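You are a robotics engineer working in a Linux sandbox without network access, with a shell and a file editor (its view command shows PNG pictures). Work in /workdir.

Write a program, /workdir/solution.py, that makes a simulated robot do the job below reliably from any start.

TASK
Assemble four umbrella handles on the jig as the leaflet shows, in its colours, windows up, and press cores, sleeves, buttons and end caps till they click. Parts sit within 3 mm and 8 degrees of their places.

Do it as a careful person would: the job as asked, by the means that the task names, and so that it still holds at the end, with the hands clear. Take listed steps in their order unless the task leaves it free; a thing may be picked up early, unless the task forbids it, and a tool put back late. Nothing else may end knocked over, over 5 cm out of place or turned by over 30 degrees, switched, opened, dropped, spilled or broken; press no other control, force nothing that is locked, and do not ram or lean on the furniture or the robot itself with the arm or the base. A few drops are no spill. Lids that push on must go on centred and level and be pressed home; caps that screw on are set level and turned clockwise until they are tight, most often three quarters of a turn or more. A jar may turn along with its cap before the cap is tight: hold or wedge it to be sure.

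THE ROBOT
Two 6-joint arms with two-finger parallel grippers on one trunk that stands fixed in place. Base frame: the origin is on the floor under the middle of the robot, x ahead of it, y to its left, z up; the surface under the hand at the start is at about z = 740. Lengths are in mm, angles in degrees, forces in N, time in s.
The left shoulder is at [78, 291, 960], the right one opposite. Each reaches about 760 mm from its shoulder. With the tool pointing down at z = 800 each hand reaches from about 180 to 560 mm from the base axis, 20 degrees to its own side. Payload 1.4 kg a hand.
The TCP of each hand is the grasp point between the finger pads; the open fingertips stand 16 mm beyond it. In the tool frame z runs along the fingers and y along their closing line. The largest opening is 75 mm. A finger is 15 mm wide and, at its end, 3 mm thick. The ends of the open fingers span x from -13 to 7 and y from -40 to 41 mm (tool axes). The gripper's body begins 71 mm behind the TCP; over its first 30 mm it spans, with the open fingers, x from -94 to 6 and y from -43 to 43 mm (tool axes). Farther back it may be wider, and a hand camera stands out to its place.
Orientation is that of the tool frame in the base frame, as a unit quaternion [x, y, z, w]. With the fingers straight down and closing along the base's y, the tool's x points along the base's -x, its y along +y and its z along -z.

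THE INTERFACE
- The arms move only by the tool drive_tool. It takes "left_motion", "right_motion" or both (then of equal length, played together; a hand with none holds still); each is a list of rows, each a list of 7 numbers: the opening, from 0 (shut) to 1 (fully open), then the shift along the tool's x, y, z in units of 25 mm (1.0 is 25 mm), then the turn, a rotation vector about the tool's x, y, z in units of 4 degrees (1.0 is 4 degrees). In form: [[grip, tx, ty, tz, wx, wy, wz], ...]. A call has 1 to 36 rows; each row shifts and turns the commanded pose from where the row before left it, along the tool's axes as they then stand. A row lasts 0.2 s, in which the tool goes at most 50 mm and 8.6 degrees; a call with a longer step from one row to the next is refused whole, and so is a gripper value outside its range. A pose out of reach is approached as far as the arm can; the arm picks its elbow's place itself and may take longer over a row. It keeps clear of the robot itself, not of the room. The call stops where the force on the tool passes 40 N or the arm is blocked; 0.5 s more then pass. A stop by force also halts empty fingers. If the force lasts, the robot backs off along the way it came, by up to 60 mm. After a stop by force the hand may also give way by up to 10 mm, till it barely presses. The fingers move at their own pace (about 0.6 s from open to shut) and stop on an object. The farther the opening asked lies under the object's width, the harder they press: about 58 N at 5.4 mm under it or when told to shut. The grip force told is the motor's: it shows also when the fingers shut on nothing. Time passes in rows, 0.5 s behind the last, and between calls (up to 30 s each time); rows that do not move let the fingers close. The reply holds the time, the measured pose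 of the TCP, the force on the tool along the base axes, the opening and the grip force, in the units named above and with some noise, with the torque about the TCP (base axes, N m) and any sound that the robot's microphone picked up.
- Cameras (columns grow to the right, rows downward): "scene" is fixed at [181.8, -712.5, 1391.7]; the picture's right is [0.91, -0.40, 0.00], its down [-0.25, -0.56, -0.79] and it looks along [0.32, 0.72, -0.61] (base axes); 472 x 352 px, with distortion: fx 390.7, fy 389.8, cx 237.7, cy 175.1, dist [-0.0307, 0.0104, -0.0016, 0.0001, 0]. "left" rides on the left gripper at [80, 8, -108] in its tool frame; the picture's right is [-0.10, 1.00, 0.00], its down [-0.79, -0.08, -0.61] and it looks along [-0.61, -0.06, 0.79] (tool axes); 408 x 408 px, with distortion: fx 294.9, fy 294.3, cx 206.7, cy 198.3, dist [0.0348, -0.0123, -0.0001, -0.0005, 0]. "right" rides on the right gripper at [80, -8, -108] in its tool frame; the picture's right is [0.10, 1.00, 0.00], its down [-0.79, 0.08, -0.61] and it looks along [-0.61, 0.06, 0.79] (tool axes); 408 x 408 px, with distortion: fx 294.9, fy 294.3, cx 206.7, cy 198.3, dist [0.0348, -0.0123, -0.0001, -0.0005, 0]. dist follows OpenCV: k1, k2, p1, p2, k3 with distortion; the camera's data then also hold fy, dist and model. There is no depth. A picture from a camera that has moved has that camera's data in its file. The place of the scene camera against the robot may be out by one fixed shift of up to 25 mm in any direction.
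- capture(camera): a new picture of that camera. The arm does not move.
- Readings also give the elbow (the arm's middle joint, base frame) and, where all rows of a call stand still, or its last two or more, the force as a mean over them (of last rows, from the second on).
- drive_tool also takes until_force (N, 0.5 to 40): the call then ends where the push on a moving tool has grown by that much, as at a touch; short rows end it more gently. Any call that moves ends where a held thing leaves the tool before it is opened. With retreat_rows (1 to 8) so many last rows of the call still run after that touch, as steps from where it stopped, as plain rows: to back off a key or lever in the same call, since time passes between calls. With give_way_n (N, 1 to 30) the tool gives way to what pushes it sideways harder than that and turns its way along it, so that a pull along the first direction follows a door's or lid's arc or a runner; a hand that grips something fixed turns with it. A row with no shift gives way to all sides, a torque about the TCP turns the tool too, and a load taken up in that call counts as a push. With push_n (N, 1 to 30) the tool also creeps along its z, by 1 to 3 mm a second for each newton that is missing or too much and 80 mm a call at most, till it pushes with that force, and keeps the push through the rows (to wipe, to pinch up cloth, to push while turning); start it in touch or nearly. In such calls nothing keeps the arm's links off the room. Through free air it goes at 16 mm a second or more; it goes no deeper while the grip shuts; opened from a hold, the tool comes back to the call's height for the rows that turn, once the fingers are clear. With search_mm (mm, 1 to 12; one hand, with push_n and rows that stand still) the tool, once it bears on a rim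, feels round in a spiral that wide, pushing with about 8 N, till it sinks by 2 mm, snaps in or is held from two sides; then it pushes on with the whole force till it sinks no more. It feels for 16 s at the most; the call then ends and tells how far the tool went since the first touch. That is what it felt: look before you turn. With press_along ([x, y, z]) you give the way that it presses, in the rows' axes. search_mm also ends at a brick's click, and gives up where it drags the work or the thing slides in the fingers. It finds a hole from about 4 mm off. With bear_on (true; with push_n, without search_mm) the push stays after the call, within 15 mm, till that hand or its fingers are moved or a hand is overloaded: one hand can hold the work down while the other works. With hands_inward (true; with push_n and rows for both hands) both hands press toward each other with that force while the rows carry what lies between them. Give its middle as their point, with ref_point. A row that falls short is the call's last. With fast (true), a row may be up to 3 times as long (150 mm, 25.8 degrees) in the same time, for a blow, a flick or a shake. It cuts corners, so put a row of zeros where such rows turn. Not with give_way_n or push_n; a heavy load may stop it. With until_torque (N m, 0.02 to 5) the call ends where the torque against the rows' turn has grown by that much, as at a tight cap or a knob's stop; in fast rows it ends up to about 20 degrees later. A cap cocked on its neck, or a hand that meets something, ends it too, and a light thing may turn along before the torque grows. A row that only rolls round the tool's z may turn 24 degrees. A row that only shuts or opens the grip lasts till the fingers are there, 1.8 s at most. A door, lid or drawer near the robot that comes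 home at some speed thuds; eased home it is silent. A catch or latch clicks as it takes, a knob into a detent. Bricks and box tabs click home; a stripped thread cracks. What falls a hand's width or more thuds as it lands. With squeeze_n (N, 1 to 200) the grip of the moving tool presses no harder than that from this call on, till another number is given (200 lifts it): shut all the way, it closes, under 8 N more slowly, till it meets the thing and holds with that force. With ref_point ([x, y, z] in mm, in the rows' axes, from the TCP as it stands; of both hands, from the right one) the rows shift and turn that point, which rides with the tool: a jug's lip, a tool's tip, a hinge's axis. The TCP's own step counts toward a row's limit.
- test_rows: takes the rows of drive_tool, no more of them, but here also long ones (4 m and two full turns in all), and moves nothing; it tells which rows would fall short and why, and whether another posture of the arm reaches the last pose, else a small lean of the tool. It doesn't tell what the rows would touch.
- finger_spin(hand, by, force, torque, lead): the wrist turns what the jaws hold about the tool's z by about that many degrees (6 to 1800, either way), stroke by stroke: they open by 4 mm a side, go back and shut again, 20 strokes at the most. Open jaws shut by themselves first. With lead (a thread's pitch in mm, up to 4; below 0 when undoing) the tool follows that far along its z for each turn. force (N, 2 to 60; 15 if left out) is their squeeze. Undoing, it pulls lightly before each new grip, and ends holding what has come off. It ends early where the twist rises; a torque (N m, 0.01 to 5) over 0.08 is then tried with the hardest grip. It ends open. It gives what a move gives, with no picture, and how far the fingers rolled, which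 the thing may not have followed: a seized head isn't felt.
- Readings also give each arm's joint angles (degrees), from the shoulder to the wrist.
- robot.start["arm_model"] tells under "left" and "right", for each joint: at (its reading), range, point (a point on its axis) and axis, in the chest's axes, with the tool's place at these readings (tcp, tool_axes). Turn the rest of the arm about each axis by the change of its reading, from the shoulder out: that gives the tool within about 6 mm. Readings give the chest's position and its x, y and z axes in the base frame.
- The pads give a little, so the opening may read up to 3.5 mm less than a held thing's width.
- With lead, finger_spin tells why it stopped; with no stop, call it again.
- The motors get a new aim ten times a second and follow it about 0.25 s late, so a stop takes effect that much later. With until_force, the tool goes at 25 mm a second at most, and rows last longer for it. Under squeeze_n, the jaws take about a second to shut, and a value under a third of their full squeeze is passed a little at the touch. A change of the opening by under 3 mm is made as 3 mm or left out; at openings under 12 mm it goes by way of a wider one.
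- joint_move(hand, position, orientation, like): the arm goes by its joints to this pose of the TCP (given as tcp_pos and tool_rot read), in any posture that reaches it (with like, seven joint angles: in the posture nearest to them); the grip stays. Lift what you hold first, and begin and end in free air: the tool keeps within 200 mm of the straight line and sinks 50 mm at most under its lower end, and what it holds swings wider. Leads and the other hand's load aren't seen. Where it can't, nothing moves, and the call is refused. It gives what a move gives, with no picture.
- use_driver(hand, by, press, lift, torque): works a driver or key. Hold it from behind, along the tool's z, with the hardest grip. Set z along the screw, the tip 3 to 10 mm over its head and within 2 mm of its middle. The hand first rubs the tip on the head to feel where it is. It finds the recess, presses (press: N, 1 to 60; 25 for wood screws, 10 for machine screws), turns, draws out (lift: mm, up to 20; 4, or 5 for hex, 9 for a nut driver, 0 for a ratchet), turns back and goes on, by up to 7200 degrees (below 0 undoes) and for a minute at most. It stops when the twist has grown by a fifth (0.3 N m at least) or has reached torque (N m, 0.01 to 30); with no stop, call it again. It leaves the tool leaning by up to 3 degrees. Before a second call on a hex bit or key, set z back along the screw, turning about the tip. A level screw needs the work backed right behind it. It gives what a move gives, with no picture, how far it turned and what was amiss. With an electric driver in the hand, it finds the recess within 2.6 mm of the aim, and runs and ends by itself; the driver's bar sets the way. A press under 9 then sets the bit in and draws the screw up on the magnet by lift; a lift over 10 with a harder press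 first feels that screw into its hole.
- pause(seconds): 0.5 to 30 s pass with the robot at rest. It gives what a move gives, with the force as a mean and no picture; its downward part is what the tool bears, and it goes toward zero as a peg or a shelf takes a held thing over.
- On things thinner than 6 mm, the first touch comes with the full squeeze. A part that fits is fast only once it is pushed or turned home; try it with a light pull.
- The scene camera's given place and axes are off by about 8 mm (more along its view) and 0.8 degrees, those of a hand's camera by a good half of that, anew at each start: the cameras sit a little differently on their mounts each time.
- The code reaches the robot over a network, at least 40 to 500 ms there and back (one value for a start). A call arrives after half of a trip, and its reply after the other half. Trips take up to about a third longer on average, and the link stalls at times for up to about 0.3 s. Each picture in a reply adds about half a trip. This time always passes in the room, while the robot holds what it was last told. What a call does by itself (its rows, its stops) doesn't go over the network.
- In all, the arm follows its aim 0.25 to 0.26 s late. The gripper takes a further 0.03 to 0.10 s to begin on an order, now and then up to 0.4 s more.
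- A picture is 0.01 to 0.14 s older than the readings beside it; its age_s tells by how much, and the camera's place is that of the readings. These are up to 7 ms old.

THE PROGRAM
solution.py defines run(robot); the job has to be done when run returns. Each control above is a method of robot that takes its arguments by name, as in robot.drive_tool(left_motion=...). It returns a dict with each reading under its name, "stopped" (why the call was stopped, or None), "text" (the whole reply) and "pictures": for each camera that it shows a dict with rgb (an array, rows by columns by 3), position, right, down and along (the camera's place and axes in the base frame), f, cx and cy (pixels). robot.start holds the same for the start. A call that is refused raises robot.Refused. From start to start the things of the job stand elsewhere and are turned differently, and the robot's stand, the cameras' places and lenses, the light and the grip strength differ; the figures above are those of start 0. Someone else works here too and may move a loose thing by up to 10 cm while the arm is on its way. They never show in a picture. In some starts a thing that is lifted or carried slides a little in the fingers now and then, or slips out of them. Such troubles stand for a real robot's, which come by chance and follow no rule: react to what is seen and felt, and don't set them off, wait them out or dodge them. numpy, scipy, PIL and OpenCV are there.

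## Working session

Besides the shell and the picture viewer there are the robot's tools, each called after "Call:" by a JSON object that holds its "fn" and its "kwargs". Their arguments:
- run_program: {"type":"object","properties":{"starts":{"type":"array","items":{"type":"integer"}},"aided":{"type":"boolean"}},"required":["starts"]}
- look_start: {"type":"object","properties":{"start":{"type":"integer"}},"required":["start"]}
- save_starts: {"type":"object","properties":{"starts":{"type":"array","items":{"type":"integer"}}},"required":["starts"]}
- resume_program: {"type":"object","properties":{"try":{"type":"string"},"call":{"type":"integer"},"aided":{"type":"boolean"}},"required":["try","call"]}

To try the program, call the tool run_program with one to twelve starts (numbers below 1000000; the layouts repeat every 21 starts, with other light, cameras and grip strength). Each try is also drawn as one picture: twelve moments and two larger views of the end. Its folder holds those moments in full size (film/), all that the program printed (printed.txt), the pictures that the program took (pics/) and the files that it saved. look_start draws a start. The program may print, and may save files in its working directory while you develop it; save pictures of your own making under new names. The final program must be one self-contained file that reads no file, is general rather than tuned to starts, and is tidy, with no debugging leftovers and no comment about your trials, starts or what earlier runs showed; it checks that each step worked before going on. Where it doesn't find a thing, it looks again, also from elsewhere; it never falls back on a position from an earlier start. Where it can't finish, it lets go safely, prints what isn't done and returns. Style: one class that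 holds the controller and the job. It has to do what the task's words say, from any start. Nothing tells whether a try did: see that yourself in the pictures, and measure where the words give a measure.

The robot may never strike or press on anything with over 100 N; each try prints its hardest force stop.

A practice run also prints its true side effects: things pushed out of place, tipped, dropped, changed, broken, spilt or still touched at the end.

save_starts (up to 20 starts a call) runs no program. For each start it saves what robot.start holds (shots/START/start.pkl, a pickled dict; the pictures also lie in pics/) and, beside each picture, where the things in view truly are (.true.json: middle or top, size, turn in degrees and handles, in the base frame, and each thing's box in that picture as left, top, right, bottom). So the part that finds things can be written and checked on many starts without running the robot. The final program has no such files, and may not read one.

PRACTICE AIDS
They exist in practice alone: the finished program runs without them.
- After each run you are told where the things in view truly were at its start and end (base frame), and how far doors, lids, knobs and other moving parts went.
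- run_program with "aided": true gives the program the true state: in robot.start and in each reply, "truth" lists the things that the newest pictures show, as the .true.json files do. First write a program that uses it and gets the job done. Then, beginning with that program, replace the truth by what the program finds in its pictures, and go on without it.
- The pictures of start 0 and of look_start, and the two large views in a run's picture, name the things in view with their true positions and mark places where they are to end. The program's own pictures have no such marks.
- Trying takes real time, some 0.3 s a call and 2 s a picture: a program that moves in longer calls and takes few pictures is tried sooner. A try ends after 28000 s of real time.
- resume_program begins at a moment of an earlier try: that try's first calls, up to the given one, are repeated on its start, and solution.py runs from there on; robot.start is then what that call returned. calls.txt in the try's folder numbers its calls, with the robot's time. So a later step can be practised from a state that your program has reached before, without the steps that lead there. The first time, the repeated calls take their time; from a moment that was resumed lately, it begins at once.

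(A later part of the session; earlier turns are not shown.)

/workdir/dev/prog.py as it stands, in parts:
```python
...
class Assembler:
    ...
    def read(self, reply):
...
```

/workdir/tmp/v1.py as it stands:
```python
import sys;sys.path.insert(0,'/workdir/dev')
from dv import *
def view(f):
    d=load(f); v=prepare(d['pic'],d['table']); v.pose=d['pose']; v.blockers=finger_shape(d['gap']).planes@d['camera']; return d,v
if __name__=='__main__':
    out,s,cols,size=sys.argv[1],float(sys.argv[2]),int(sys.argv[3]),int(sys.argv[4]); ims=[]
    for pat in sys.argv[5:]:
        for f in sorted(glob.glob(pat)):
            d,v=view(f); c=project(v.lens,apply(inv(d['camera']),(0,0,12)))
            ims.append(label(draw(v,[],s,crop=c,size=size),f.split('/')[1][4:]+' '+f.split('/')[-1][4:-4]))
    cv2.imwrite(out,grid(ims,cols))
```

```bash
cd /workdir && wc -l src/* && diff -r src src_ctx13b; cat solution.py; cat build.py
```

```text
   120 src/a_geom.py
   405 src/b_vision.py
   260 src/c_models.py
   338 src/d_job.py
   172 src/e_move.py
   270 src/f_find.py
   162 src/g_plan.py
   415 src/h_handle.py
   130 src/i_job.py
  2272 total
diff -r src/c_models.py src_ctx13b/c_models.py
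68,72d67
< def ring_shape(radius):
<     """A circle on the face of a cap; x points into the cap."""
<     return shape([arc(0, radius, count=int(2.5 * radius))], [drum(1, 2, radius / 2)])
< 
< 
140,142c135,137
< def round_grasps(stations, width, best_pitch, most_pitch):
<     """Grasps across a round part, best at the first station; the last entry of a row tells whether it can go on the jig so."""
<     for station, lean, pitch, flip in product(stations, range(-180, 180, 10), range(-24, 31 + 30 * len(stations), 6), (0, 180)):
---
> def round_grasps(station, width, best_pitch, most_pitch):
>     """Grasps across a round part; the last entry of a row tells whether it can go on the jig so."""
>     for lean, pitch, flip in product(range(-180, 180, 10), range(-24, 61, 6), (0, 180)):
144,145c139
<         cost = ((pitch - best_pitch) / 18) ** 2 + abs(station - stations[0])
<         yield pose, width, cost, abs(lean) <= 30 and pitch <= most_pitch and not flip
---
>         yield pose, width, ((pitch - best_pitch) / 18) ** 2, abs(lean) <= 30 and pitch <= most_pitch and not flip
209,216d202
< def alike(kind, pose, former):
<     """Of the poses in which a part looks the same as in one, the nearest to a former pose."""
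<     turns = kind.grasps.symmetries
<     if kind.round:
<         turns = [np.eye(4)] if kind.keyed or abs(pose[2, 0]) > .7 else [np.eye(4), turn('z', 180)]
<     return max((pose @ symmetry for symmetry in turns), key=lambda pose: np.diag(inv(former) @ pose) @ (1, 1, 3, 0))
< 
< 
229c215
<                   rests=rests, leaning=leaning, tilts=tilts, keyed=hasattr(model, 'mark'), upset=False,
---
>                   rests=rests, leaning=leaning, tilts=tilts,
242c228
<         kind('core', core_shape(), round_grasps([9], 33.2, 25, 42), (-41.8, 0, 0), nose=26.5, clear=20, entry=9, inside=5.8, aside=(0, .3), lift=0.,
---
>         kind('core', core_shape(), round_grasps(9, 33.2, 25, 42), (-41.8, 0, 0), nose=26.5, clear=20, entry=9, inside=5.8, aside=(0, .3), lift=0.,
248c234
<         kind('sleeve', sleeve_shape(), round_grasps([-4], 39.3, 14, 42), (-55.6, 0, 0), nose=42, clear=62, entry=30.2, inside=27, aside=(0, .8),
---
>         kind('sleeve', sleeve_shape(), round_grasps(-4, 39.3, 14, 42), (-55.6, 0, 0), nose=42, clear=62, entry=30.2, inside=27, aside=(0, .8),
255,256c241,242
<         kind('cap', cap_shape(), round_grasps([-.5, -3], 40, 30, 54), (-97.8, 0, 0), nose=6.5, clear=20, entry=6.5, inside=4.6, aside=(0, -.6), lift=0.,
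<              colours=['white'] * 4, area=(130, 800), symmetries=[turn('x', roll) for roll in (-20, -10, 10, 20, *range(-180, 180, 30))],
---
>         kind('cap', cap_shape(), round_grasps(-.5, 40, 30, 54), (-97.8, 0, 0), nose=6.5, clear=20, entry=6.5, inside=4.6, aside=(0, -.6), lift=0.,
>              colours=['white'] * 4, area=(130, 800), symmetries=[turn('x', roll) for roll in range(-30, 31, 10)],
diff -r src/f_find.py src_ctx13b/f_find.py
133c133,134
<                 pose = alike(thing.kind, found.pose, thing.pose)
---
>                 symmetries = [np.eye(4)] if thing.kind.round else thing.kind.grasps.symmetries
>                 pose = max((found.pose @ symmetry for symmetry in symmetries), key=lambda pose: np.diag(inv(thing.pose) @ pose) @ (1, 1, 3, 0))
135c136
<                 if thing.kind.keyed:
---
>                 if thing.kind.name in ('core', 'sleeve'):
141,145d141
<                 for _ in range(2 if thing.kind.round and abs(pose[2, 0]) > .7 else 0):
<                     thing.doubt = upright_doubt(thing.pose, 7, (10, 10, 1))
<                     for view in views:
<                         self.locate(thing, view)
<                     thing.doubt = spread(2.5, 4)
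219c215
<             inside = self.on_table(blob.place) and blob.floor < TABLE + 25
---
>             inside = cv2.pointPolygonTest(self.top, tuple(blob.place[:2]), True) > 4 and blob.floor < TABLE + 25
228,245d223
<     def flat_caps(self, views):
<         """Scores and poses of caps that lie flat.  They mirror what is round them, so they are sought by their outline."""
<         rim, hole, scene = ring_shape(19.6), ring_shape(9), self.surroundings()
<         tilts = [twist((0, 0, 0, x, y, 0)) @ turn('y', 90) for x, y in ((0, 0), (16, 0), (-16, 0), (0, 16), (0, -16))]
<         places = np.array([cell + (0, 0, 12) for cell in CELLS[::12, ::12].reshape(-1, 3) if self.on_table(cell)])
<         for view in map(sharpen, views):
<             blockers = scene.planes @ shift(z=2.5) @ view.pose
<             for place, tilt in product(places[in_sight(view, places)[1] & (norm(places - view.pose[:3, 3], axis=1) < 360)], tilts):
<                 result = fit(view, rim, inv(view.pose) @ shift(*place) @ tilt, spread([6, 20, 20], [.1, 7, 7]), reach=26)
<                 if result.quality > .45 and coloured(view, result.pose, [rim.edges[:, :3]], 'white') > .4:
<                     result, inner = (fit(view, model, result.pose, spread(.5, .5), blockers, widths=(1.4, 1)) for model in (rim, hole))
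<                     pose = view.pose @ result.pose @ shift(6) @ turn('z', 180 * (inner.quality > .4))
<                     if result.support > 18 and TABLE < pose[2, 3] < TABLE + 28:
<                         yield result.quality, pose, inner.quality, view.n
< 
<     def on_table(self, place):
<         return cv2.pointPolygonTest(self.top, tuple(place[:2]), True) > 4
< 
249c227
<         for masks in zip(*[patches(view, colour) for view in views if count > 0]):
---
>         for masks in zip(*[patches(view, colour) for view in views] * (count > 0)):
252d229
<                 pose = alike(kind, pose, np.eye(4)) if kind.round else pose
diff -r src/g_plan.py src_ctx13b/g_plan.py
142c142
<         if kind.keyed and upright < .8:
---
>         if kind.round and upright < .8:
145c145
<         if kind.keyed or upright > .95:
---
>         if kind.round or upright > .95:
diff -r src/h_handle.py src_ctx13b/h_handle.py
70c70
<         if kind.keyed and arm.grip[2, 0] < .63:
---
>         if kind.name in ('core', 'sleeve') and arm.grip[2, 0] < .63:
83c83
<                         start=guess @ turn('y', tilt)) for tilt in ((0, -8, 8) if kind.keyed else (0,))),
---
>                         start=guess @ turn('y', tilt)) for tilt in ((0, -8, 8) if kind.name in ('core', 'sleeve') else (0,))),
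diff -r src/i_job.py src_ctx13b/i_job.py
35,36d34
<                     if at_seat and thing.kind.upset:
<                         arm.grip, thing.pose = arm.grip @ turn('z', 180), thing.pose @ turn('z', 180)
38d35
<                 thing.kind.upset = thing.kind.name == 'cap'
import sys;sys.path.insert(0,'/workdir/dev')
from ex import *
class Y(X):
    done=()
    def mount(s,h,slot):
        if slot in s.done: return X.mount(s,h,slot)
        s.done+=(slot,)
        a=s.arms[h]; th=a.held; goal=s.above(h,shift(z=12)@s.aim(h,slot,th.kind.clear)); p=s.above(h,s.tool(h))
        part=(.5,.8,.9,0)[slot]
        if part: s.move(h,[p,p@twist(untwist(inv(p)@goal)*part)])
        a.opening=50.; s.move(h,[p@twist(untwist(inv(p)@goal)*(part+.2))]); raise RuntimeError('DROP')
    def persist(s,step,tries): return X.persist(s,step,min(tries,7))
def run(robot): go(robot,'/workdir/runs/041_start85/state_0876.pkl',Y)
import glob,sys
src=''.join(open(f).read() for f in sorted(glob.glob('/workdir/src/[a-z]_*.py')))
open('/workdir/dev/prog.py','w').write(src.rstrip()+'\n')
if 'final' in sys.argv: open('/workdir/solution.py','w').write(src.rstrip()+'\n')
```

```bash
cd /workdir && cat src/f_find.py src/i_job.py
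```

```text
    # ------------------------------------------------------------------------------ finding things

    def loose(self, kind=None, colour=None):
        return [thing for thing in self.things
                if thing.slot is None and kind in (None, thing.kind.name) and colour in (None, thing.colour)]

    def forget(self, things):
        self.things = [thing for thing in self.things if not any(thing is other for other in things)]

    def wanted(self, kind, colour):
        """How many parts of a kind and colour are neither on the jig nor known to lie anywhere."""
        return kind.colours.count(colour) - sum(thing.kind is kind and thing.colour == colour for thing in self.things)

    def surroundings(self, skip=None):
        """Everything known to stand on the table, but one thing."""
        return combine([(thing.pose, thing.kind.shape) for thing in self.loose() if thing is not skip]
                       + [(fixture.pose, fixture.shape) for fixture in self.fixtures] + [(self.jig, self.work)])

    def sweep(self):
        """Pictures of the whole table from both hands, each time from other places."""
        views, (swing, twirl) = [], ((0, 0), (-4, -25), (-2, 20))[self.sweeps % 3]
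        self.sweeps += 1
        for hand, arm in self.arms.items():
            arm.opening = 75.
            self.park(hand)
        for station in np.add(SWEEP, (0, swing, 0, 0, twirl)):
            self.drive({hand: [(inverse(hand, around(hand, *station))[0], 1.)] for hand in HANDS}, 1)
            views += [self.look(hand) for hand in HANDS]
        return views

    def viewpoints(self, place, count, hands=HANDS, skip=None):
        """A hand, and tool poses from which its camera sees a place from near by and from different sides."""
        scene, options = self.surroundings(skip), []
        poses = np.array([shift(*place) @ rotation @ shift(10 + .1 * back, 0, -105 - back) for rotation in OUTLOOKS for back in (0, 30)])
        poses = poses[apply(poses, hand_points(75))[..., 2].min(1) > SAFE_HEIGHT - 8]
        for hand in hands:
            lines = (poses @ self.arms[hand].camera)[:, :3, 3] - place
            costs = self.awkwardness(hand, poses) / 2 + ((np.degrees(np.arccos(unit(lines)[:, 2])) - 30) / 20) ** 2
            costs += norm(lines, axis=1) / 40 + self.chance.uniform(0, .6, len(poses))
            for offset in ((0, 0, 3), (0, 0, -3), (-6, 0, -1), (6, 0, -1)):
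                costs += 3 * hidden(lines - offset, scene.planes @ shift(*place + offset), -.5)
            chosen, total = [], 0
            for _ in range(count):
                best = np.argmin(costs)
                chosen, total = chosen + [poses[best]] * int(np.isfinite(costs[best])), total + costs[best]
                costs += 8 * np.exp(-(norm(unit(lines) - unit(lines[best]), axis=1) / .4) ** 2)
            options.append((total, hand, chosen))
        return min(options, key=lambda option: option[0])[1:]

    def look_at(self, place, count=1, hands=HANDS, skip=None):
        hand, poses = self.viewpoints(place, count, hands, skip)
        self.make_room(hand)
        self.arms[hand].opening, views = 75., []
        for pose in poses:
            self.travel(hand, pose)
            views.append(self.look(hand))
            if self.sightings is None:
                self.sight_jig(views[-1], self.blockers(views[-1]))
        return views

    def mask_wall(self, view, place):
        """Leaves the jig's wall out of a view if it stands between the camera and a place."""
        eye, spot = apply(inv(self.jig), [view.pose[:3, 3], place])[:, 0]
        if eye < 17 < spot or spot < 0 < eye:
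            corners = apply(inv(view.pose) @ self.jig, self.work.solids[0])
            view.free = view.free & ~cover(view, [corners])

    def calibrate(self, views):
        """Calibrates cameras and arms on the fingers and the jig; gives the further views that it took."""
        more = []
        for hand, side in zip(HANDS, (1, -1)):
            own = [view for view in views if view.hand == hand]
            self.calibrate_camera(hand, own[:7])
            self.balance_colours(hand, own)
            sights = 0
            for x, y in ((-15, 60), (-15, -20), (-60, 20), (50, 60), (-15, 130), (-100, 60)):
                for view in self.look_at(apply(self.jig, (x, side * y, 0)), 2, [hand]) if sights < 4 else []:
                    sights += self.sight_jig(view) if sights else self.find_jig(view)
                    more.append(view)
            if not sights and not any(self.find_jig(view) for view in own[::-1]):
                raise RuntimeError('the jig is not to be seen')
        return more

    def survey(self):
        """Finds all the parts that are not yet on the jig."""
        views = self.sweep()
        if self.sightings is not None:
            views += self.calibrate(views)
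        for x, y in ((45, 110), (45, 0), (45, -110), (-25, -80), (-25, 80)):
            for view in self.look_at(apply(self.jig, (x, y, -32))):
                if self.sightings is not None:
                    self.sight_jig(view)
                views.append(view)
        for view in views if self.sightings is not None else []:
            self.place_view(view)
        self.sightings = None
        self.take_stock(views)

    def take_stock(self, views):
        self.forget(self.loose())
        self.map_table(views)
        for kind in sorted(self.kinds.values(), key=lambda kind: -kind.area[1] - 1000 * kind.round):
            for colour in dict.fromkeys(kind.colours):
                self.things += self.spot(views, kind, colour, self.wanted(kind, colour))

    def agreement(self, thing, views):
        """How well the edges in some views agree with a thing, and the pose at which they do."""
        pose, doubt, qualities = thing.pose, upright_doubt(thing.pose, (3, 3, 1.5), (2, 2, 5)), []
        for view in views:
            blockers = self.surroundings().planes @ shift(z=2.5) @ view.pose
            result = measure(sharpen(view, *thing.kind.contrast), thing.kind, pose, doubt, blockers=blockers, reach=8)
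            pose, qualities = result.place, qualities + [result.quality]
        return np.mean(qualities), pose

    def inspect(self, thing):
        """Looks closely at where a thing should be; tells whether it lies there or near by, and forgets it if not."""
        for _ in range(3):
            place = thing.pose[:3, 3]
            views = self.look_at(place, 2, skip=thing)
            for view in views:
                self.mask_wall(view, place)
            self.forget([thing])
            for fixture in self.fixtures:
                if views and len(fixture.shape.edges) and (np.abs(apply(inv(fixture.pose), place)) < (65, 145, 30)).all():
                    fixture.pose = (self.find_tray(views[:1], fixture.pose) or fixture).pose
            finds = self.spot(views, thing.kind, thing.colour, 1, place)
            if views and thing.score > .6:
                quality, pose = self.agreement(thing, views)
                if quality > max([.6] + [self.agreement(found, views)[0] + .01 for found in finds]):
                    finds = [Record(pose=pose, score=thing.score)]
            for found in finds:
                pose = alike(thing.kind, found.pose, thing.pose)
                confirmed = thing.score > .42 and norm(untwist(inv(thing.pose) @ pose)) < 25
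                if thing.kind.keyed:
                    on_holder = pose[2, 3] > TABLE + thing.kind.rests[0][2, 3] + 5
                    pose = find_roll(thing.kind.shape, pose, views, 0 if confirmed or on_holder else 170)
                if pose[:3, 2] @ thing.pose[:3, 2] < .5:
                    thing.sides = None
                thing.pose, thing.score, thing.doubt = pose, found.score, upright_doubt(pose, (3, 3, 1.7), (2, 2, 4))
                for _ in range(2 if thing.kind.round and abs(pose[2, 0]) > .7 else 0):
                    thing.doubt = upright_doubt(thing.pose, 7, (10, 10, 1))
                    for view in views:
                        self.locate(thing, view)
                    thing.doubt = spread(2.5, 4)
                if found.score > (.42 if confirmed else .55):
                    self.things.append(thing)
                    return True
        self.blanks.append(thing)
        return False

    def map_table(self, views):
        """Works out where the table is bare, and where the holders and the leaflet stand."""
        votes = {name: np.zeros(CELLS.shape[:2]) for name in ('seen', 'table', 'wood', 'white')}
        for view in views:
            pixels, seen = in_sight(view, CELLS)
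            tones = sample(view.tone, pixels)
            for name in votes:
                votes[name] += seen if name == 'seen' else seen & painted(tones, name)
        bare = (votes['table'] > .35 * votes['seen']) & (CELLS[..., 1] < self.jig[1, 3] + TABLE_SIDE)
        self.bare = cv2.morphologyEx(np.uint8(bare), cv2.MORPH_OPEN, np.ones((5, 5)))
        self.top = cv2.convexHull(np.float32(CELLS[self.bare > 0, :2]))
        wood = (votes['wood'] > .5 * votes['seen']) & (votes['seen'] > 1)
        behind = (apply(inv(self.jig), CELLS)[..., 0] > 50) & (votes['table'] < 1) & (votes['white'] > .5 * votes['seen'])
        self.wood, self.fixtures, trays = CELLS[wood], [], []
        for mask, rise in ((wood, (0, 0, 10)), (behind, (100, 0, 280))):
            count, labels = cv2.connectedComponents(cv2.morphologyEx(np.uint8(mask), cv2.MORPH_OPEN, np.ones((3, 3))))
            for cells in (CELLS[labels == label, :2] for label in range(1, count)):
                if len(cells) > 120:
                    centre, size, angle = cv2.minAreaRect(np.float32(cells))
                    pose = shift(*centre, TABLE + 10) @ turn('z', angle + 90 * (size[0] > size[1]))
                    foot = cv2.approxPolyDP(cv2.convexHull(np.float32(cells)), 3, True)[:, 0]
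                    foot = foot if mask is behind and 2 < len(foot) < 10 else cv2.boxPoints((centre, size, angle))
                    foot = np.insert(foot, 2, TABLE, axis=1)
                    trays.append(abs(min(size) - 86) < 9 and self.find_tray(views, pose))
                    self.fixtures.append(Record(pose=np.eye(4), shape=plain([np.vstack([foot, foot + rise])])))
        if any(trays):
            best = np.argmax([tray.quality if tray else 0 for tray in trays])
            self.fixtures[best] = trays[best]

    @staticmethod
    def find_tray(views, guess):
        """The holder with two rails if it stands near a pose, else None."""
        model, doubt = tray_shape(), spread([4, 4, 2], [.5, .5, 2])
        near = sorted(views, key=lambda view: np.abs(apply(inv(view.pose), guess[:3, 3]) - (0, -40, 200)) @ (1, 1, .5))[:2]
        fits = [(fit(sharpen(view), model, inv(view.pose) @ guess @ turn('z', flip), doubt, reach=12, widths=(4, 3, 2, 1.4, 1)), view)
                for view in near for flip in (0, 180)]
        result, view = max(fits, key=lambda pair: pair[0].quality * pair[0].support ** .2)
        return Record(pose=view.pose @ result.pose, shape=model, quality=result.quality) if result.quality > .6 else None

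    def floor(self, kind, place):
        """The height of what a part would lie on at a place; a round part hides most of its holder."""
        if kind.round:
            return TABLE + 10 * (np.sum(norm((self.wood - place)[:, :2], axis=1) < 55) > 40)
        heights = TABLE + np.arange(0, 26.)
        ground = combine([(fixture.pose, fixture.shape) for fixture in self.fixtures] + [(self.jig, PLATE)])
        return heights[distance(np.c_[np.tile(place[:2], (len(heights), 1)), heights - .5], ground) <= 0].max()

    def candidates(self, views, masks, kind, near):
        """Groups of patches that may show one part of a kind, each with how many more views show it than don't; the best first."""
        scene, level, groups = self.surroundings(), apply(kind.rests[0], kind.middle)[2], []
        if kind.name == 'core':
            masks = [morph(mask, cv2.MORPH_CLOSE, 5) for mask in masks]

        def exposed(view, place):
            points = apply(inv(view.pose), [place + (0, 0, 4)])
            return in_sight(view, place)[1] and not hidden(points, scene.planes @ view.pose, -1)[0]

        def votes(group):
            place = group[0].place
            return len(group) - sum(exposed(view, place) and not cv2.getRectSubPix(np.uint8(mask), (21, 21), in_sight(view, place)[0]).any()
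                                    for view, mask in zip(views, masks))

        found = [blob for view, mask in zip(views, masks) for blob in blobs(view, mask, TABLE + 5 + level, *kind.area)
                 if kind.name != 'button' or blob.vague < .3]
        for blob in sorted(found, key=lambda blob: blob.range):
            blob.floor = self.floor(kind, blob.place)
            blob.place = on_level(blob.view, blob.pixel, blob.floor + level)[0]
            inside = self.on_table(blob.place) and blob.floor < TABLE + 25
            if inside and (near is None or norm(blob.place - near) < 130) and exposed(blob.view, blob.place):
                group = next((group for group in groups if norm(group[0].place - blob.place) < 9 + np.sqrt(kind.area[1]) / 4), None)
                if group is None:
                    groups.append([blob])
                elif all(other.view is not blob.view for other in group):
                    group.append(blob)
        return sorted((pair for pair in zip(map(votes, groups), groups) if pair[0] > 0), key=lambda pair: -pair[0])

    def flat_caps(self, views):
        """Scores and poses of caps that lie flat.  They mirror what is round them, so they are sought by their outline."""
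        rim, hole, scene = ring_shape(19.6), ring_shape(9), self.surroundings()
        tilts = [twist((0, 0, 0, x, y, 0)) @ turn('y', 90) for x, y in ((0, 0), (16, 0), (-16, 0), (0, 16), (0, -16))]
        places = np.array([cell + (0, 0, 12) for cell in CELLS[::12, ::12].reshape(-1, 3) if self.on_table(cell)])
        for view in map(sharpen, views):
            blockers = scene.planes @ shift(z=2.5) @ view.pose
            for place, tilt in product(places[in_sight(view, places)[1] & (norm(places - view.pose[:3, 3], axis=1) < 360)], tilts):
                result = fit(view, rim, inv(view.pose) @ shift(*place) @ tilt, spread([6, 20, 20], [.1, 7, 7]), reach=26)
                if result.quality > .45 and coloured(view, result.pose, [rim.edges[:, :3]], 'white') > .4:
                    result, inner = (fit(view, model, result.pose, spread(.5, .5), blockers, widths=(1.4, 1)) for model in (rim, hole))
                    pose = view.pose @ result.pose @ shift(6) @ turn('z', 180 * (inner.quality > .4))
                    if result.support > 18 and TABLE < pose[2, 3] < TABLE + 28:
                        yield result.quality, pose, inner.quality, view.n

    def on_table(self, place):
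        return cv2.pointPolygonTest(self.top, tuple(place[:2]), True) > 4

    def spot(self, views, kind, colour, count, near=None):
        """Up to so many parts of a kind and colour that these views show, the likeliest first."""
        things, chosen = [], []
        for masks in zip(*[patches(view, colour) for view in views if count > 0]):
            for vote, group in self.candidates(views, masks, kind, near)[:2 * count + 5]:
                score, pose = identify(kind, group[:3], group[0].floor, kind.rests + kind.leaning * int(group[0].floor > TABLE + 9))
                pose = alike(kind, pose, np.eye(4)) if kind.round else pose
                score += .025 * min(vote - 3, 2) - (0 if near is None else min(norm((pose[:3, 3] - near)[:2]) / 200, .2))
                score -= .15 * sum(near is None and blank.kind is kind and norm((blank.pose - pose)[:3, 3]) < 15 for blank in self.blanks)
                if colour == 'white':
                    score -= .25 * (norm(apply(self.jig, SCREWS) - pose[:3, 3], axis=1).min() < 11)
                if kind.name == 'button':
                    lights = [blob.light for blob in group]
                    unlike = {'black': min(lights) + .95, 'white': -.55 - max(lights)}.get(colour, 0)
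                    score -= .15 * group[0].cut + np.clip(2 * unlike, 0, .45)
                things.append(Record(kind=kind, colour=colour, pose=pose, slot=None, sides=None, moves=0, score=score,
                                     doubt=upright_doubt(pose, (3, 3, 1.7), (2, 2, 4))))
            chosen = []
            for thing in sorted(things, key=lambda thing: -thing.score):
                gaps = [norm((thing.pose - other.pose)[:3, 3]) for other in chosen + self.loose(kind.name)]
                if thing.score > .3 and min(gaps, default=np.inf) > .6 * np.sqrt(kind.area[1]):
                    chosen.append(thing)
            if sum(thing.score > .78 for thing in chosen) >= count:
                break
        return chosen[:count]

    # ------------------------------------------------------------------------------ the job

    def shift_aside(self, thing, slot, direct=None):
        """Puts a thing upright on the bare table, unless taking it straight to the jig is easier; tells whether it did."""
        plan, targets, extra = self.plan_stopover(thing, slot)
        if direct and (plan is None or direct.cost < plan.cost + 4 + 5 * thing.moves):
            return False
        x, y, _ = apply(inv(self.jig), thing.pose[:3, 3])
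        if 17 < x < 60 and abs(y) < 175 and not thing.kind.round and (plan is None or plan.cost > 26):
            self.drag_out(thing)
        elif plan is None:
            raise RuntimeError('no hand can take the ' + thing.kind.name)
        else:
            self.pick(thing, plan, False)
            self.put_down(plan.hand, targets, extra)
            thing.moves += 1
        return True

    def recover(self):
        """Puts down what a hand holds, and lifts both hands clear."""
        for hand, arm in self.arms.items():
            if arm.held:
                thing, slot = arm.held, min(range(4), key=lambda slot: norm(self.offset(hand, slot)[1]))
                left, aside = self.offset(hand, slot)
                at_seat = -10 < left < thing.kind.clear and norm(aside) < 35
                if self.set_fingers(hand, 0) < 4:
                    pose, arm.held = self.tool(hand) @ arm.grip, None
                    thing.pose = pose if at_seat else fallen(pose)
                    if not thing.kind.round and norm(aside) < 35:
                        thing.pose = frame(pose[:3, :3], self.seat(thing.kind, slot)[:3, 3])
                else:
                    with suppress(RuntimeError):
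                        self.move(hand, [shift(*self.axes(thing.kind)[0] * at_seat * (left - thing.kind.clear)) @ self.tool(hand)], .2)
                    if at_seat and thing.kind.upset:
                        arm.grip, thing.pose = arm.grip @ turn('z', 180), thing.pose @ turn('z', 180)
                    self.put_down(hand, *self.stopovers(thing, slot)[0])
                thing.kind.upset = thing.kind.name == 'cap'
            self.lift_clear(hand)

    def release(self):
        """Lowers what a hand holds onto whatever is below it, and lets go of it there."""
        for hand, arm in self.arms.items():
            if arm.held:
                with suppress(*self.troubles):
                    self.move(hand, [shift(z=TABLE - self.lowest(hand, self.tool(hand))) @ self.tool(hand)], FEELING)
                with suppress(*self.troubles):
                    self.let_go(hand)

    def persist(self, step, tries):
        """Repeats a step till it reports that it is done, recovering after each trouble; tells whether it got done."""
        for _ in range(tries):
            try:
                if step():
                    return True
            except self.troubles as trouble:
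                print('Trying again:', trouble)
                for remedy in (self.recover, self.recover, self.recover, self.release):
                    with suppress(*self.troubles):
                        remedy()
                        break
        return False

    def complete(self):
        """Whether every part is on the jig or known to lie somewhere."""
        return not any(self.wanted(kind, colour) for kind in self.kinds.values() for colour in kind.colours)

    def find_all(self):
        self.survey()
        for thing in self.loose():
            if thing.score < .6:
                self.inspect(thing)
        return self.complete()

    def clear_jig(self):
        """Moves away the catches and buttons that the handles would cover or screen."""
        for thing in self.loose('catch') + self.loose('button'):
            if self.in_the_way(thing.pose[:3, 3]):
                if not self.inspect(thing):
                    self.find_all()
                    return False
                if self.in_the_way(thing.pose[:3, 3]):
                    nearest = np.argmin(np.abs(PEGS - apply(inv(self.jig), thing.pose[:3, 3])[1]))
                    self.shift_aside(thing, nearest if thing.kind.name == 'catch' else BUTTONS.index(thing.colour))
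        return not any(self.in_the_way(thing.pose[:3, 3]) for thing in self.loose('catch') + self.loose('button'))

    def fitted(self, kind, slot):
        return any(thing.kind is kind and thing.slot == slot for thing in self.things)

    def fit_part(self, kind, slot):
        """One go at getting a part onto the jig; tells whether it is there."""
        if self.fitted(kind, slot):
            return True
        target = self.seat(kind, slot, kind.short)[None]
        for thing in self.loose(kind.name, kind.colours[slot]):
            if not kind.round and norm((thing.pose - target[0])[:3, 3]) < 30:
                self.revisit(thing, slot)
                return self.fitted(kind, slot)
        if not self.loose(kind.name, kind.colours[slot]):
            self.survey()

        def effort(thing):
            plan = self.plan(thing, kind.fitting, target)
            return plan.cost if plan else 50 + norm((thing.pose - target[0])[:3, 3])

        things = self.loose(kind.name, kind.colours[slot])
        thing = min(things, key=effort, default=None)
        if thing and self.inspect(thing):
            plan = self.plan(thing, kind.fitting, target)
            if plan and plan.cost < 4 or not self.shift_aside(thing, slot, plan):
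                self.pick(thing, plan, True)
                self.mount(plan.hand, slot)
        return self.fitted(kind, slot)

    def assemble(self):
        """Does each step of the leaflet for all four handles before the next, and says what is left undone."""
        self.persist(self.find_all, 5)
        slots = range(4) if self.things else []
        for kind in self.kinds.values():
            if kind.name in ('core', 'sleeve'):
                self.persist(self.clear_jig, 20)
            slots = [slot for slot in slots if self.persist(partial(self.fit_part, kind, slot), 24)]
        for hand in HANDS:
            self.persist(lambda: self.park(hand) or True, 2)
        missing = ['%s of handle %d' % (kind.name, slot + 1) for kind in self.kinds.values() for slot in range(4) if not self.fitted(kind, slot)]
        print('Not done: ' + ', '.join(missing) if missing else 'All four handles are assembled.')


def run(robot):
    Assembler(robot).assemble()
```

```bash
cd /workdir && cp solution.py dev/wrap_dropcap.py && cat src_ctx13b/[a-z]_*.py > solution.py && python -c "import ast;ast.parse(open('solution.py').read())" && cat dev/ex.py && cat tmp/c3.py && cat dev/wrap.py
```

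```text
import sys;sys.path.insert(0,'/workdir/dev')
from dv import *
import traceback,resource
def quiet(): sys.stdout=open('out.txt','w',buffering=1)
class Abort(BaseException): pass
class Proxy:
    limit=2300
    def __init__(s,r): s.r=r; s.n=0; s.start=r.start; s.Refused=r.Refused; s.truth=r.start.get('truth') or []; s.t=0; s.seen={}
    def __getattr__(s,k):
        f=getattr(s.r,k)
        def g(**a):
            s.n+=1
            if s.n>s.limit: raise Abort()
            r=f(**a); s.t=r.get('time_s',s.t)
            if k=='capture': s.truth=r.get('truth') or []; s.seen.update({t['name']:t for t in s.truth})
            else:
                ex=[l for l in r['text'].split('\n') if l and not l.startswith(('time_s','left_','right_','chest','truth','right joints allow','left joints allow','stops so far','head pan')) and 'hardest press' not in l]
                if ex: print('   [%d] REPLY'%s.n,' | '.join(ex)[:200])
            return r
        return g
def pd(P): return '(%.0f %.0f %.0f) yaw %.0f tilt %.0f'%(*P[:3,3],np.degrees(np.arctan2(P[1,0],P[0,0])),np.degrees(np.arccos(np.clip(P[2,2],-1,1))))
def td(t): return '%s %s %s s%.2f'%(t.colour,t.kind.name,pd(t.pose),t.score)
class X(Assembler):
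    def __init__(s,robot):
        quiet(); s.last=None; Assembler.__init__(s,Proxy(robot)); pickle.dump(robot.start,open('start.pkl','wb')); s.resumed=False; s.slot=0; s.troubles=(RuntimeError,robot.Refused)
    def save(s,name):
        d={k:v for k,v in s.__dict__.items() if k not in('robot','reply','last','view','troubles')}; d['_n']=s.robot.n
        pickle.dump(d,open('state_%04d.pkl'%s.robot.n,'wb')); print('== %s  call %d t %.0f cpu %.0f MB %d'%(name,s.robot.n,s.robot.t,time.process_time(),resource.getrusage(0).ru_maxrss//1024))
    @classmethod
    def restore(cls,robot,f):
        quiet(); s=cls.__new__(cls); s.last=None; d=load(f); s.robot=Proxy(robot); s.robot.n=d.pop('_n'); s.__dict__.update(d); s.resumed=True; s.troubles=(RuntimeError,robot.Refused)
        K=part_kinds()
        for a in s.arms.values(): a.__dict__.setdefault('owed',np.eye(4))
        for k in K: s.kinds[k].__dict__.update(K[k].__dict__)
        return s
    def keep(s,name,**k):
        v=s.view; a=s.arms[v.hand]
        pickle.dump(dict(tag=name,n=v.n,h=v.hand,gap=v.gap,c=v.command,q=v.joints,truth=s.robot.truth,pose=v.pose,camera=a.camera,jig=s.jig,grip=a.grip if a.held else None,held=a.held and a.held.kind.name,table=a.table.copy(),**k),open('looks.pkl','ab'))
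    def near(s,th,r=45):
        T=sorted([t for t in s.robot.truth if t['name'].endswith(th.kind.name)],key=lambda t:norm(t['centre']-th.pose[:3,3]))
        return ' | true %s (%.0f %.0f %.0f) yaw %s tilt %s'%(T[0]['name'],*T[0]['centre'],T[0].get('yaw'),T[0].get('tilt')) if T and norm(T[0]['centre']-th.pose[:3,3])<r else ' | no truth near'
    def off(s,h):
        a=s.arms[h]; o=s.offset(h,s.slot); return '%.1f (%.1f %.1f) r%s'%(o[0],*o[1],np.round(untwist(inv(s.jig)@s.tool(h)@a.grip)[3:],1))
    # ---- logged steps
    def look(s,h):
        s.view=Assembler.look(s,h); s.view.n=s.robot.n; s.keep('look'); return s.view
    def find_all(s):
        if s.resumed: return True
        r=Assembler.find_all(s); print('FIND_ALL',r); return r
    def clear_jig(s):
        if any(s.in_the_way(t.pose[:3,3]) for t in s.loose('catch')+s.loose('button')): s.save('clear')
        return Assembler.clear_jig(s)
    def fit_part(s,kind,slot):
        if not s.fitted(kind,slot): s.slot=slot; s.kind=kind; s.save('%s %d'%(kind.name,slot))
        return Assembler.fit_part(s,kind,slot)
    def persist(s,step,tries): return Assembler.persist(s,step,min(tries,14))
    def recover(s):
        print('   in',' < '.join(f.name for f in traceback.extract_tb(sys.exc_info()[2])[::-1] if 'prog.py' in f.filename),'call',s.robot.n); Assembler.recover(s)
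    def find_jig(s,v):
        r=Assembler.find_jig(s,v); print('   find_jig',v.hand,r,'Q %.2f'%(s.last.quality if s.last else 0),pd(s.jig)); return r
    def take_stock(s,views):
        pickle.dump(dict(calls=[v.n for v in views],errors=s.errors,doubt=s.doubt,arms={h:(a.camera,a.table) for h,a in s.arms.items()}),open('survey_%04d.pkl'%s.robot.n,'wb'))
        Assembler.take_stock(s,views); print('STOCK call',s.robot.n,'fixtures',[('tray '+pd(f.pose)) if len(f.shape.edges) else np.round(f.shape.solids[0].mean(0)).tolist() for f in s.fixtures])
        for t in s.loose(): print('     ',td(t))
    def inspect(s,th):
        t=td(th); n=s.robot.n; r=Assembler.inspect(s,th); print('  inspect[%d+%d] %s -> %s'%(n,s.robot.n-n,t,pd(th.pose)+' s%.2f'%th.score+s.near(th) if r else 'NONE'+s.near(th,130))); return r
    def feel_floor(s,th,v): r=Assembler.feel_floor(s,th,v); print('   floor %.2f'%r)
    def press_button(s,h,th,slot):
        n=s.robot.n; r=Assembler.press_button(s,h,th,slot); print('  BUTTON[%d]'%n,r,th.slot); return r
    def revisit(s,th,slot): print('  REVISIT',td(th)); Assembler.revisit(s,th,slot)
    def poke(s,h,p):
        r=Assembler.poke(s,h,p); print('   poke',(s.tool(h)-tips_on(s.tool(h),p))[:3,3],s.near(Record(kind=s.kind,pose=shift(*p))),'at',p); return r
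    def shift_aside(s,th,slot,direct=None):
        print('  stage? %s direct %s'%(td(th),direct and '%s %.1f'%(direct.hand,direct.cost))); r=Assembler.shift_aside(s,th,slot,direct)
        if r: print('  STAGED',td(th),'call',s.robot.n)
        return r
    def pick(s,th,plan,exact):
        print('  pick[%d] %s cost %.1f w %.1f open %.1f'%(s.robot.n,plan.hand,plan.cost,plan.width,plan.opening),np.round(untwist(plan.grasp@DOWN),1),'tool',np.round(untwist(plan.start@plan.grasp@DOWN)[3:])); Assembler.pick(s,th,plan,exact)
    def mount(s,h,slot):
        print('  mount[%d]'%s.robot.n); th=s.arms[h].held; Assembler.mount(s,h,slot); print('  MOUNTED',th.kind.name,slot,'clicks',s.clicks)
    def enter(s,h,slot,b):
        r=Assembler.enter(s,h,slot,b); print('  entered[%d]'%s.robot.n,r); return r
    def settle(s,h,*a,**k):
        n=s.robot.n; r=Assembler.settle(s,h,*a,**k); print('   settle %.2f in %d'%(r,s.robot.n-n),untwist(inv(s.tool(h)@(a[2] if len(a)>2 else np.eye(4)))@a[0]) if r>2 else ''); return r
    def press(s,h,d):
        p=s.tool(h)[:3,3]; r=Assembler.press(s,h,d); print('  press[%d]'%s.robot.n,r,'at',s.force,'of %.1f'%norm(s.strongest(h,s.arms[h].joints,d,0)),s.tool(h)[:3,3]-p); return r
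    def slide(s,h,slot,goal):
        o=s.off(h); r=Assembler.slide(s,h,slot,goal); print('   slide',o,'->',s.off(h)); return r
    def nudge(s,h,*a): Assembler.nudge(s,h,*a); print('   nudge',a[1:],s.off(h) if s.arms[h].held else '')
    def note_touch(s,h,e): print('   touch %.2f'%e); Assembler.note_touch(s,h,e)
    def locate(s,th,v):
        P=th.pose; q=Assembler.locate(s,th,v); print('   locate[%d] %s %s'%(v.n,th.kind.name,q if th.pose is not P or not q else 'hidden'),untwist(inv(P)@th.pose),s.near(th)); s.keep('loc',kind=th.kind.name,thing=th.pose); return q
    def check_grip(s,v):
        a=s.arms[v.hand]; P=a.first_grip; q=a.grip_quality; Assembler.check_grip(s,v); print('   grip[%d] gap %.1f Q %.2f'%(v.n,a.gap,2*a.grip_quality-q),untwist(inv(P)@a.grip),'' if P is a.first_grip else 'SLID'); s.keep('grip')
    def check_roll(s,a,v):
        P=a.grip; Assembler.check_roll(a,v)
        if P is not a.grip: print('   ROLL',untwist(inv(P)@a.grip)[3])
    def sight_jig(s,v,b=None):
        P=inv(v.pose)@s.jig; s.last=None; r=Assembler.sight_jig(s,v,b); print('   jig[%d]'%v.n,r,'Q %.2f'%(s.last.quality if s.last else 0),untwist(inv(P)@inv(v.pose)@s.jig)); s.keep('jig'); return r
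    def check_catch(s,h,th,slot):
        try: return Assembler.check_catch(s,h,th,slot)
        finally: print('  catch check[%d]'%s.robot.n,s.near(Record(kind=th.kind,pose=s.seat(th.kind,slot))))
def go(robot,resume=None,cls=X):
    s=cls.restore(robot,resume) if resume else cls(robot)
    try: s.assemble(); s.save('end')
    except Abort: print('ABORT')
    except Exception: traceback.print_exc(file=sys.stdout)
    for h,a in s.arms.items(): print('drag',h,a.drag.ravel())
from v1 import *
for run,st,ns in (('042',971,(897,899,918,920,943,945,968,970)),('043',1017,(899,901,993,995,1019,1021,1023,1025,1027,1029)),('043',1017,range(1043,1095))):
    A=state(run,85,st); L=looks(run,85); A.forget(A.loose('cap'))
    V=[lview([d for d in L if d['n']==n][-1]) for n in ns if any(d['n']==n for d in L)]; t=time.time(); R=sorted(A.flat_caps(V),key=lambda r:-r[0]); print(run,len(V),'%.0fs'%(time.time()-t)); K=[]
    for r in R:
        if not any(k[3]==r[3] and norm((k[1]-r[1])[:3,3])<15 for k in K): K.append(r)
    for r in sorted(K,key=lambda r:r[1][1,3]): print('  ',r[3],'%.2f hole %.2f'%(r[0],r[2]),r[1][:3,3].round(),r[1][:3,0])
import sys;sys.path.insert(0,'/workdir/dev')
from ex import *
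def run(robot): go(robot)
```

Call:
{"fn": "run_program", "kwargs": {"starts": [0]}}

```text
start 0: the program ran to its end; ended at 1837 s after 1324 calls; force stops 0; side effects: none; picture: runs/044_start0/film.png
truly, at the start (base frame, mm): beige catch middle [616.0, 19.0, 753.0], turned 52.0 degrees; beige catch middle [355.0, -44.0, 753.0], turned -135.0 degrees; beige catch middle [635.0, -330.0, 753.0], turned -26.0 degrees; beige catch middle [497.0, 8.0, 761.0], turned 150.0 degrees; sprung core middle [351.0, -144.0, 767.0], turned 177.0 degrees; sprung core middle [348.0, -206.0, 767.0], turned 177.0 degrees; sprung core middle [345.0, -268.0, 767.0], turned 177.0 degrees; sprung core middle [341.0, -330.0, 767.0], turned 177.0 degrees; black grip sleeve middle [336.0, 396.0, 770.0], turned 167.0 degrees; blue grip sleeve middle [363.0, 517.0, 770.0], turned 167.0 degrees; pink grip sleeve middle [349.0, 456.0, 770.0], turned 167.0 degrees; teal grip sleeve middle [322.0, 335.0, 770.0], turned 167.0 degrees; red button middle [415.0, -322.0, 744.0], turned -58.0 degrees; white button middle [357.0, -4.0, 744.0], turned 171.0 degrees; black button middle [412.0, -166.0, 744.0], turned 124.0 degrees; yellow button middle [431.0, 58.0, 744.0], turned -56.0 degrees
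truly, at the end (base frame, mm): blue grip sleeve middle [468.0, 110.0, 782.0], turned -107.0 degrees; pink grip sleeve middle [468.0, 30.0, 782.0], turned -147.0 degrees; teal grip sleeve middle [468.0, -50.0, 782.0], turned -120.0 degrees; black button middle [493.0, 31.0, 803.0], turned 180.0 degrees; yellow button middle [495.0, -51.0, 803.0], turned 0.0 degrees; end cap middle [425.0, 30.0, 782.0], turned -100.0 degrees; end cap middle [425.0, -50.0, 782.0], turned 97.0 degrees; sleeve holder middle [345.0, 425.0, 747.0], turned -103.0 degrees; core holder middle [347.0, -237.0, 750.0], turned -93.0 degrees; ring holder middle [477.0, -258.0, 751.0], turned -90.0 degrees
All four handles are assembled.
```

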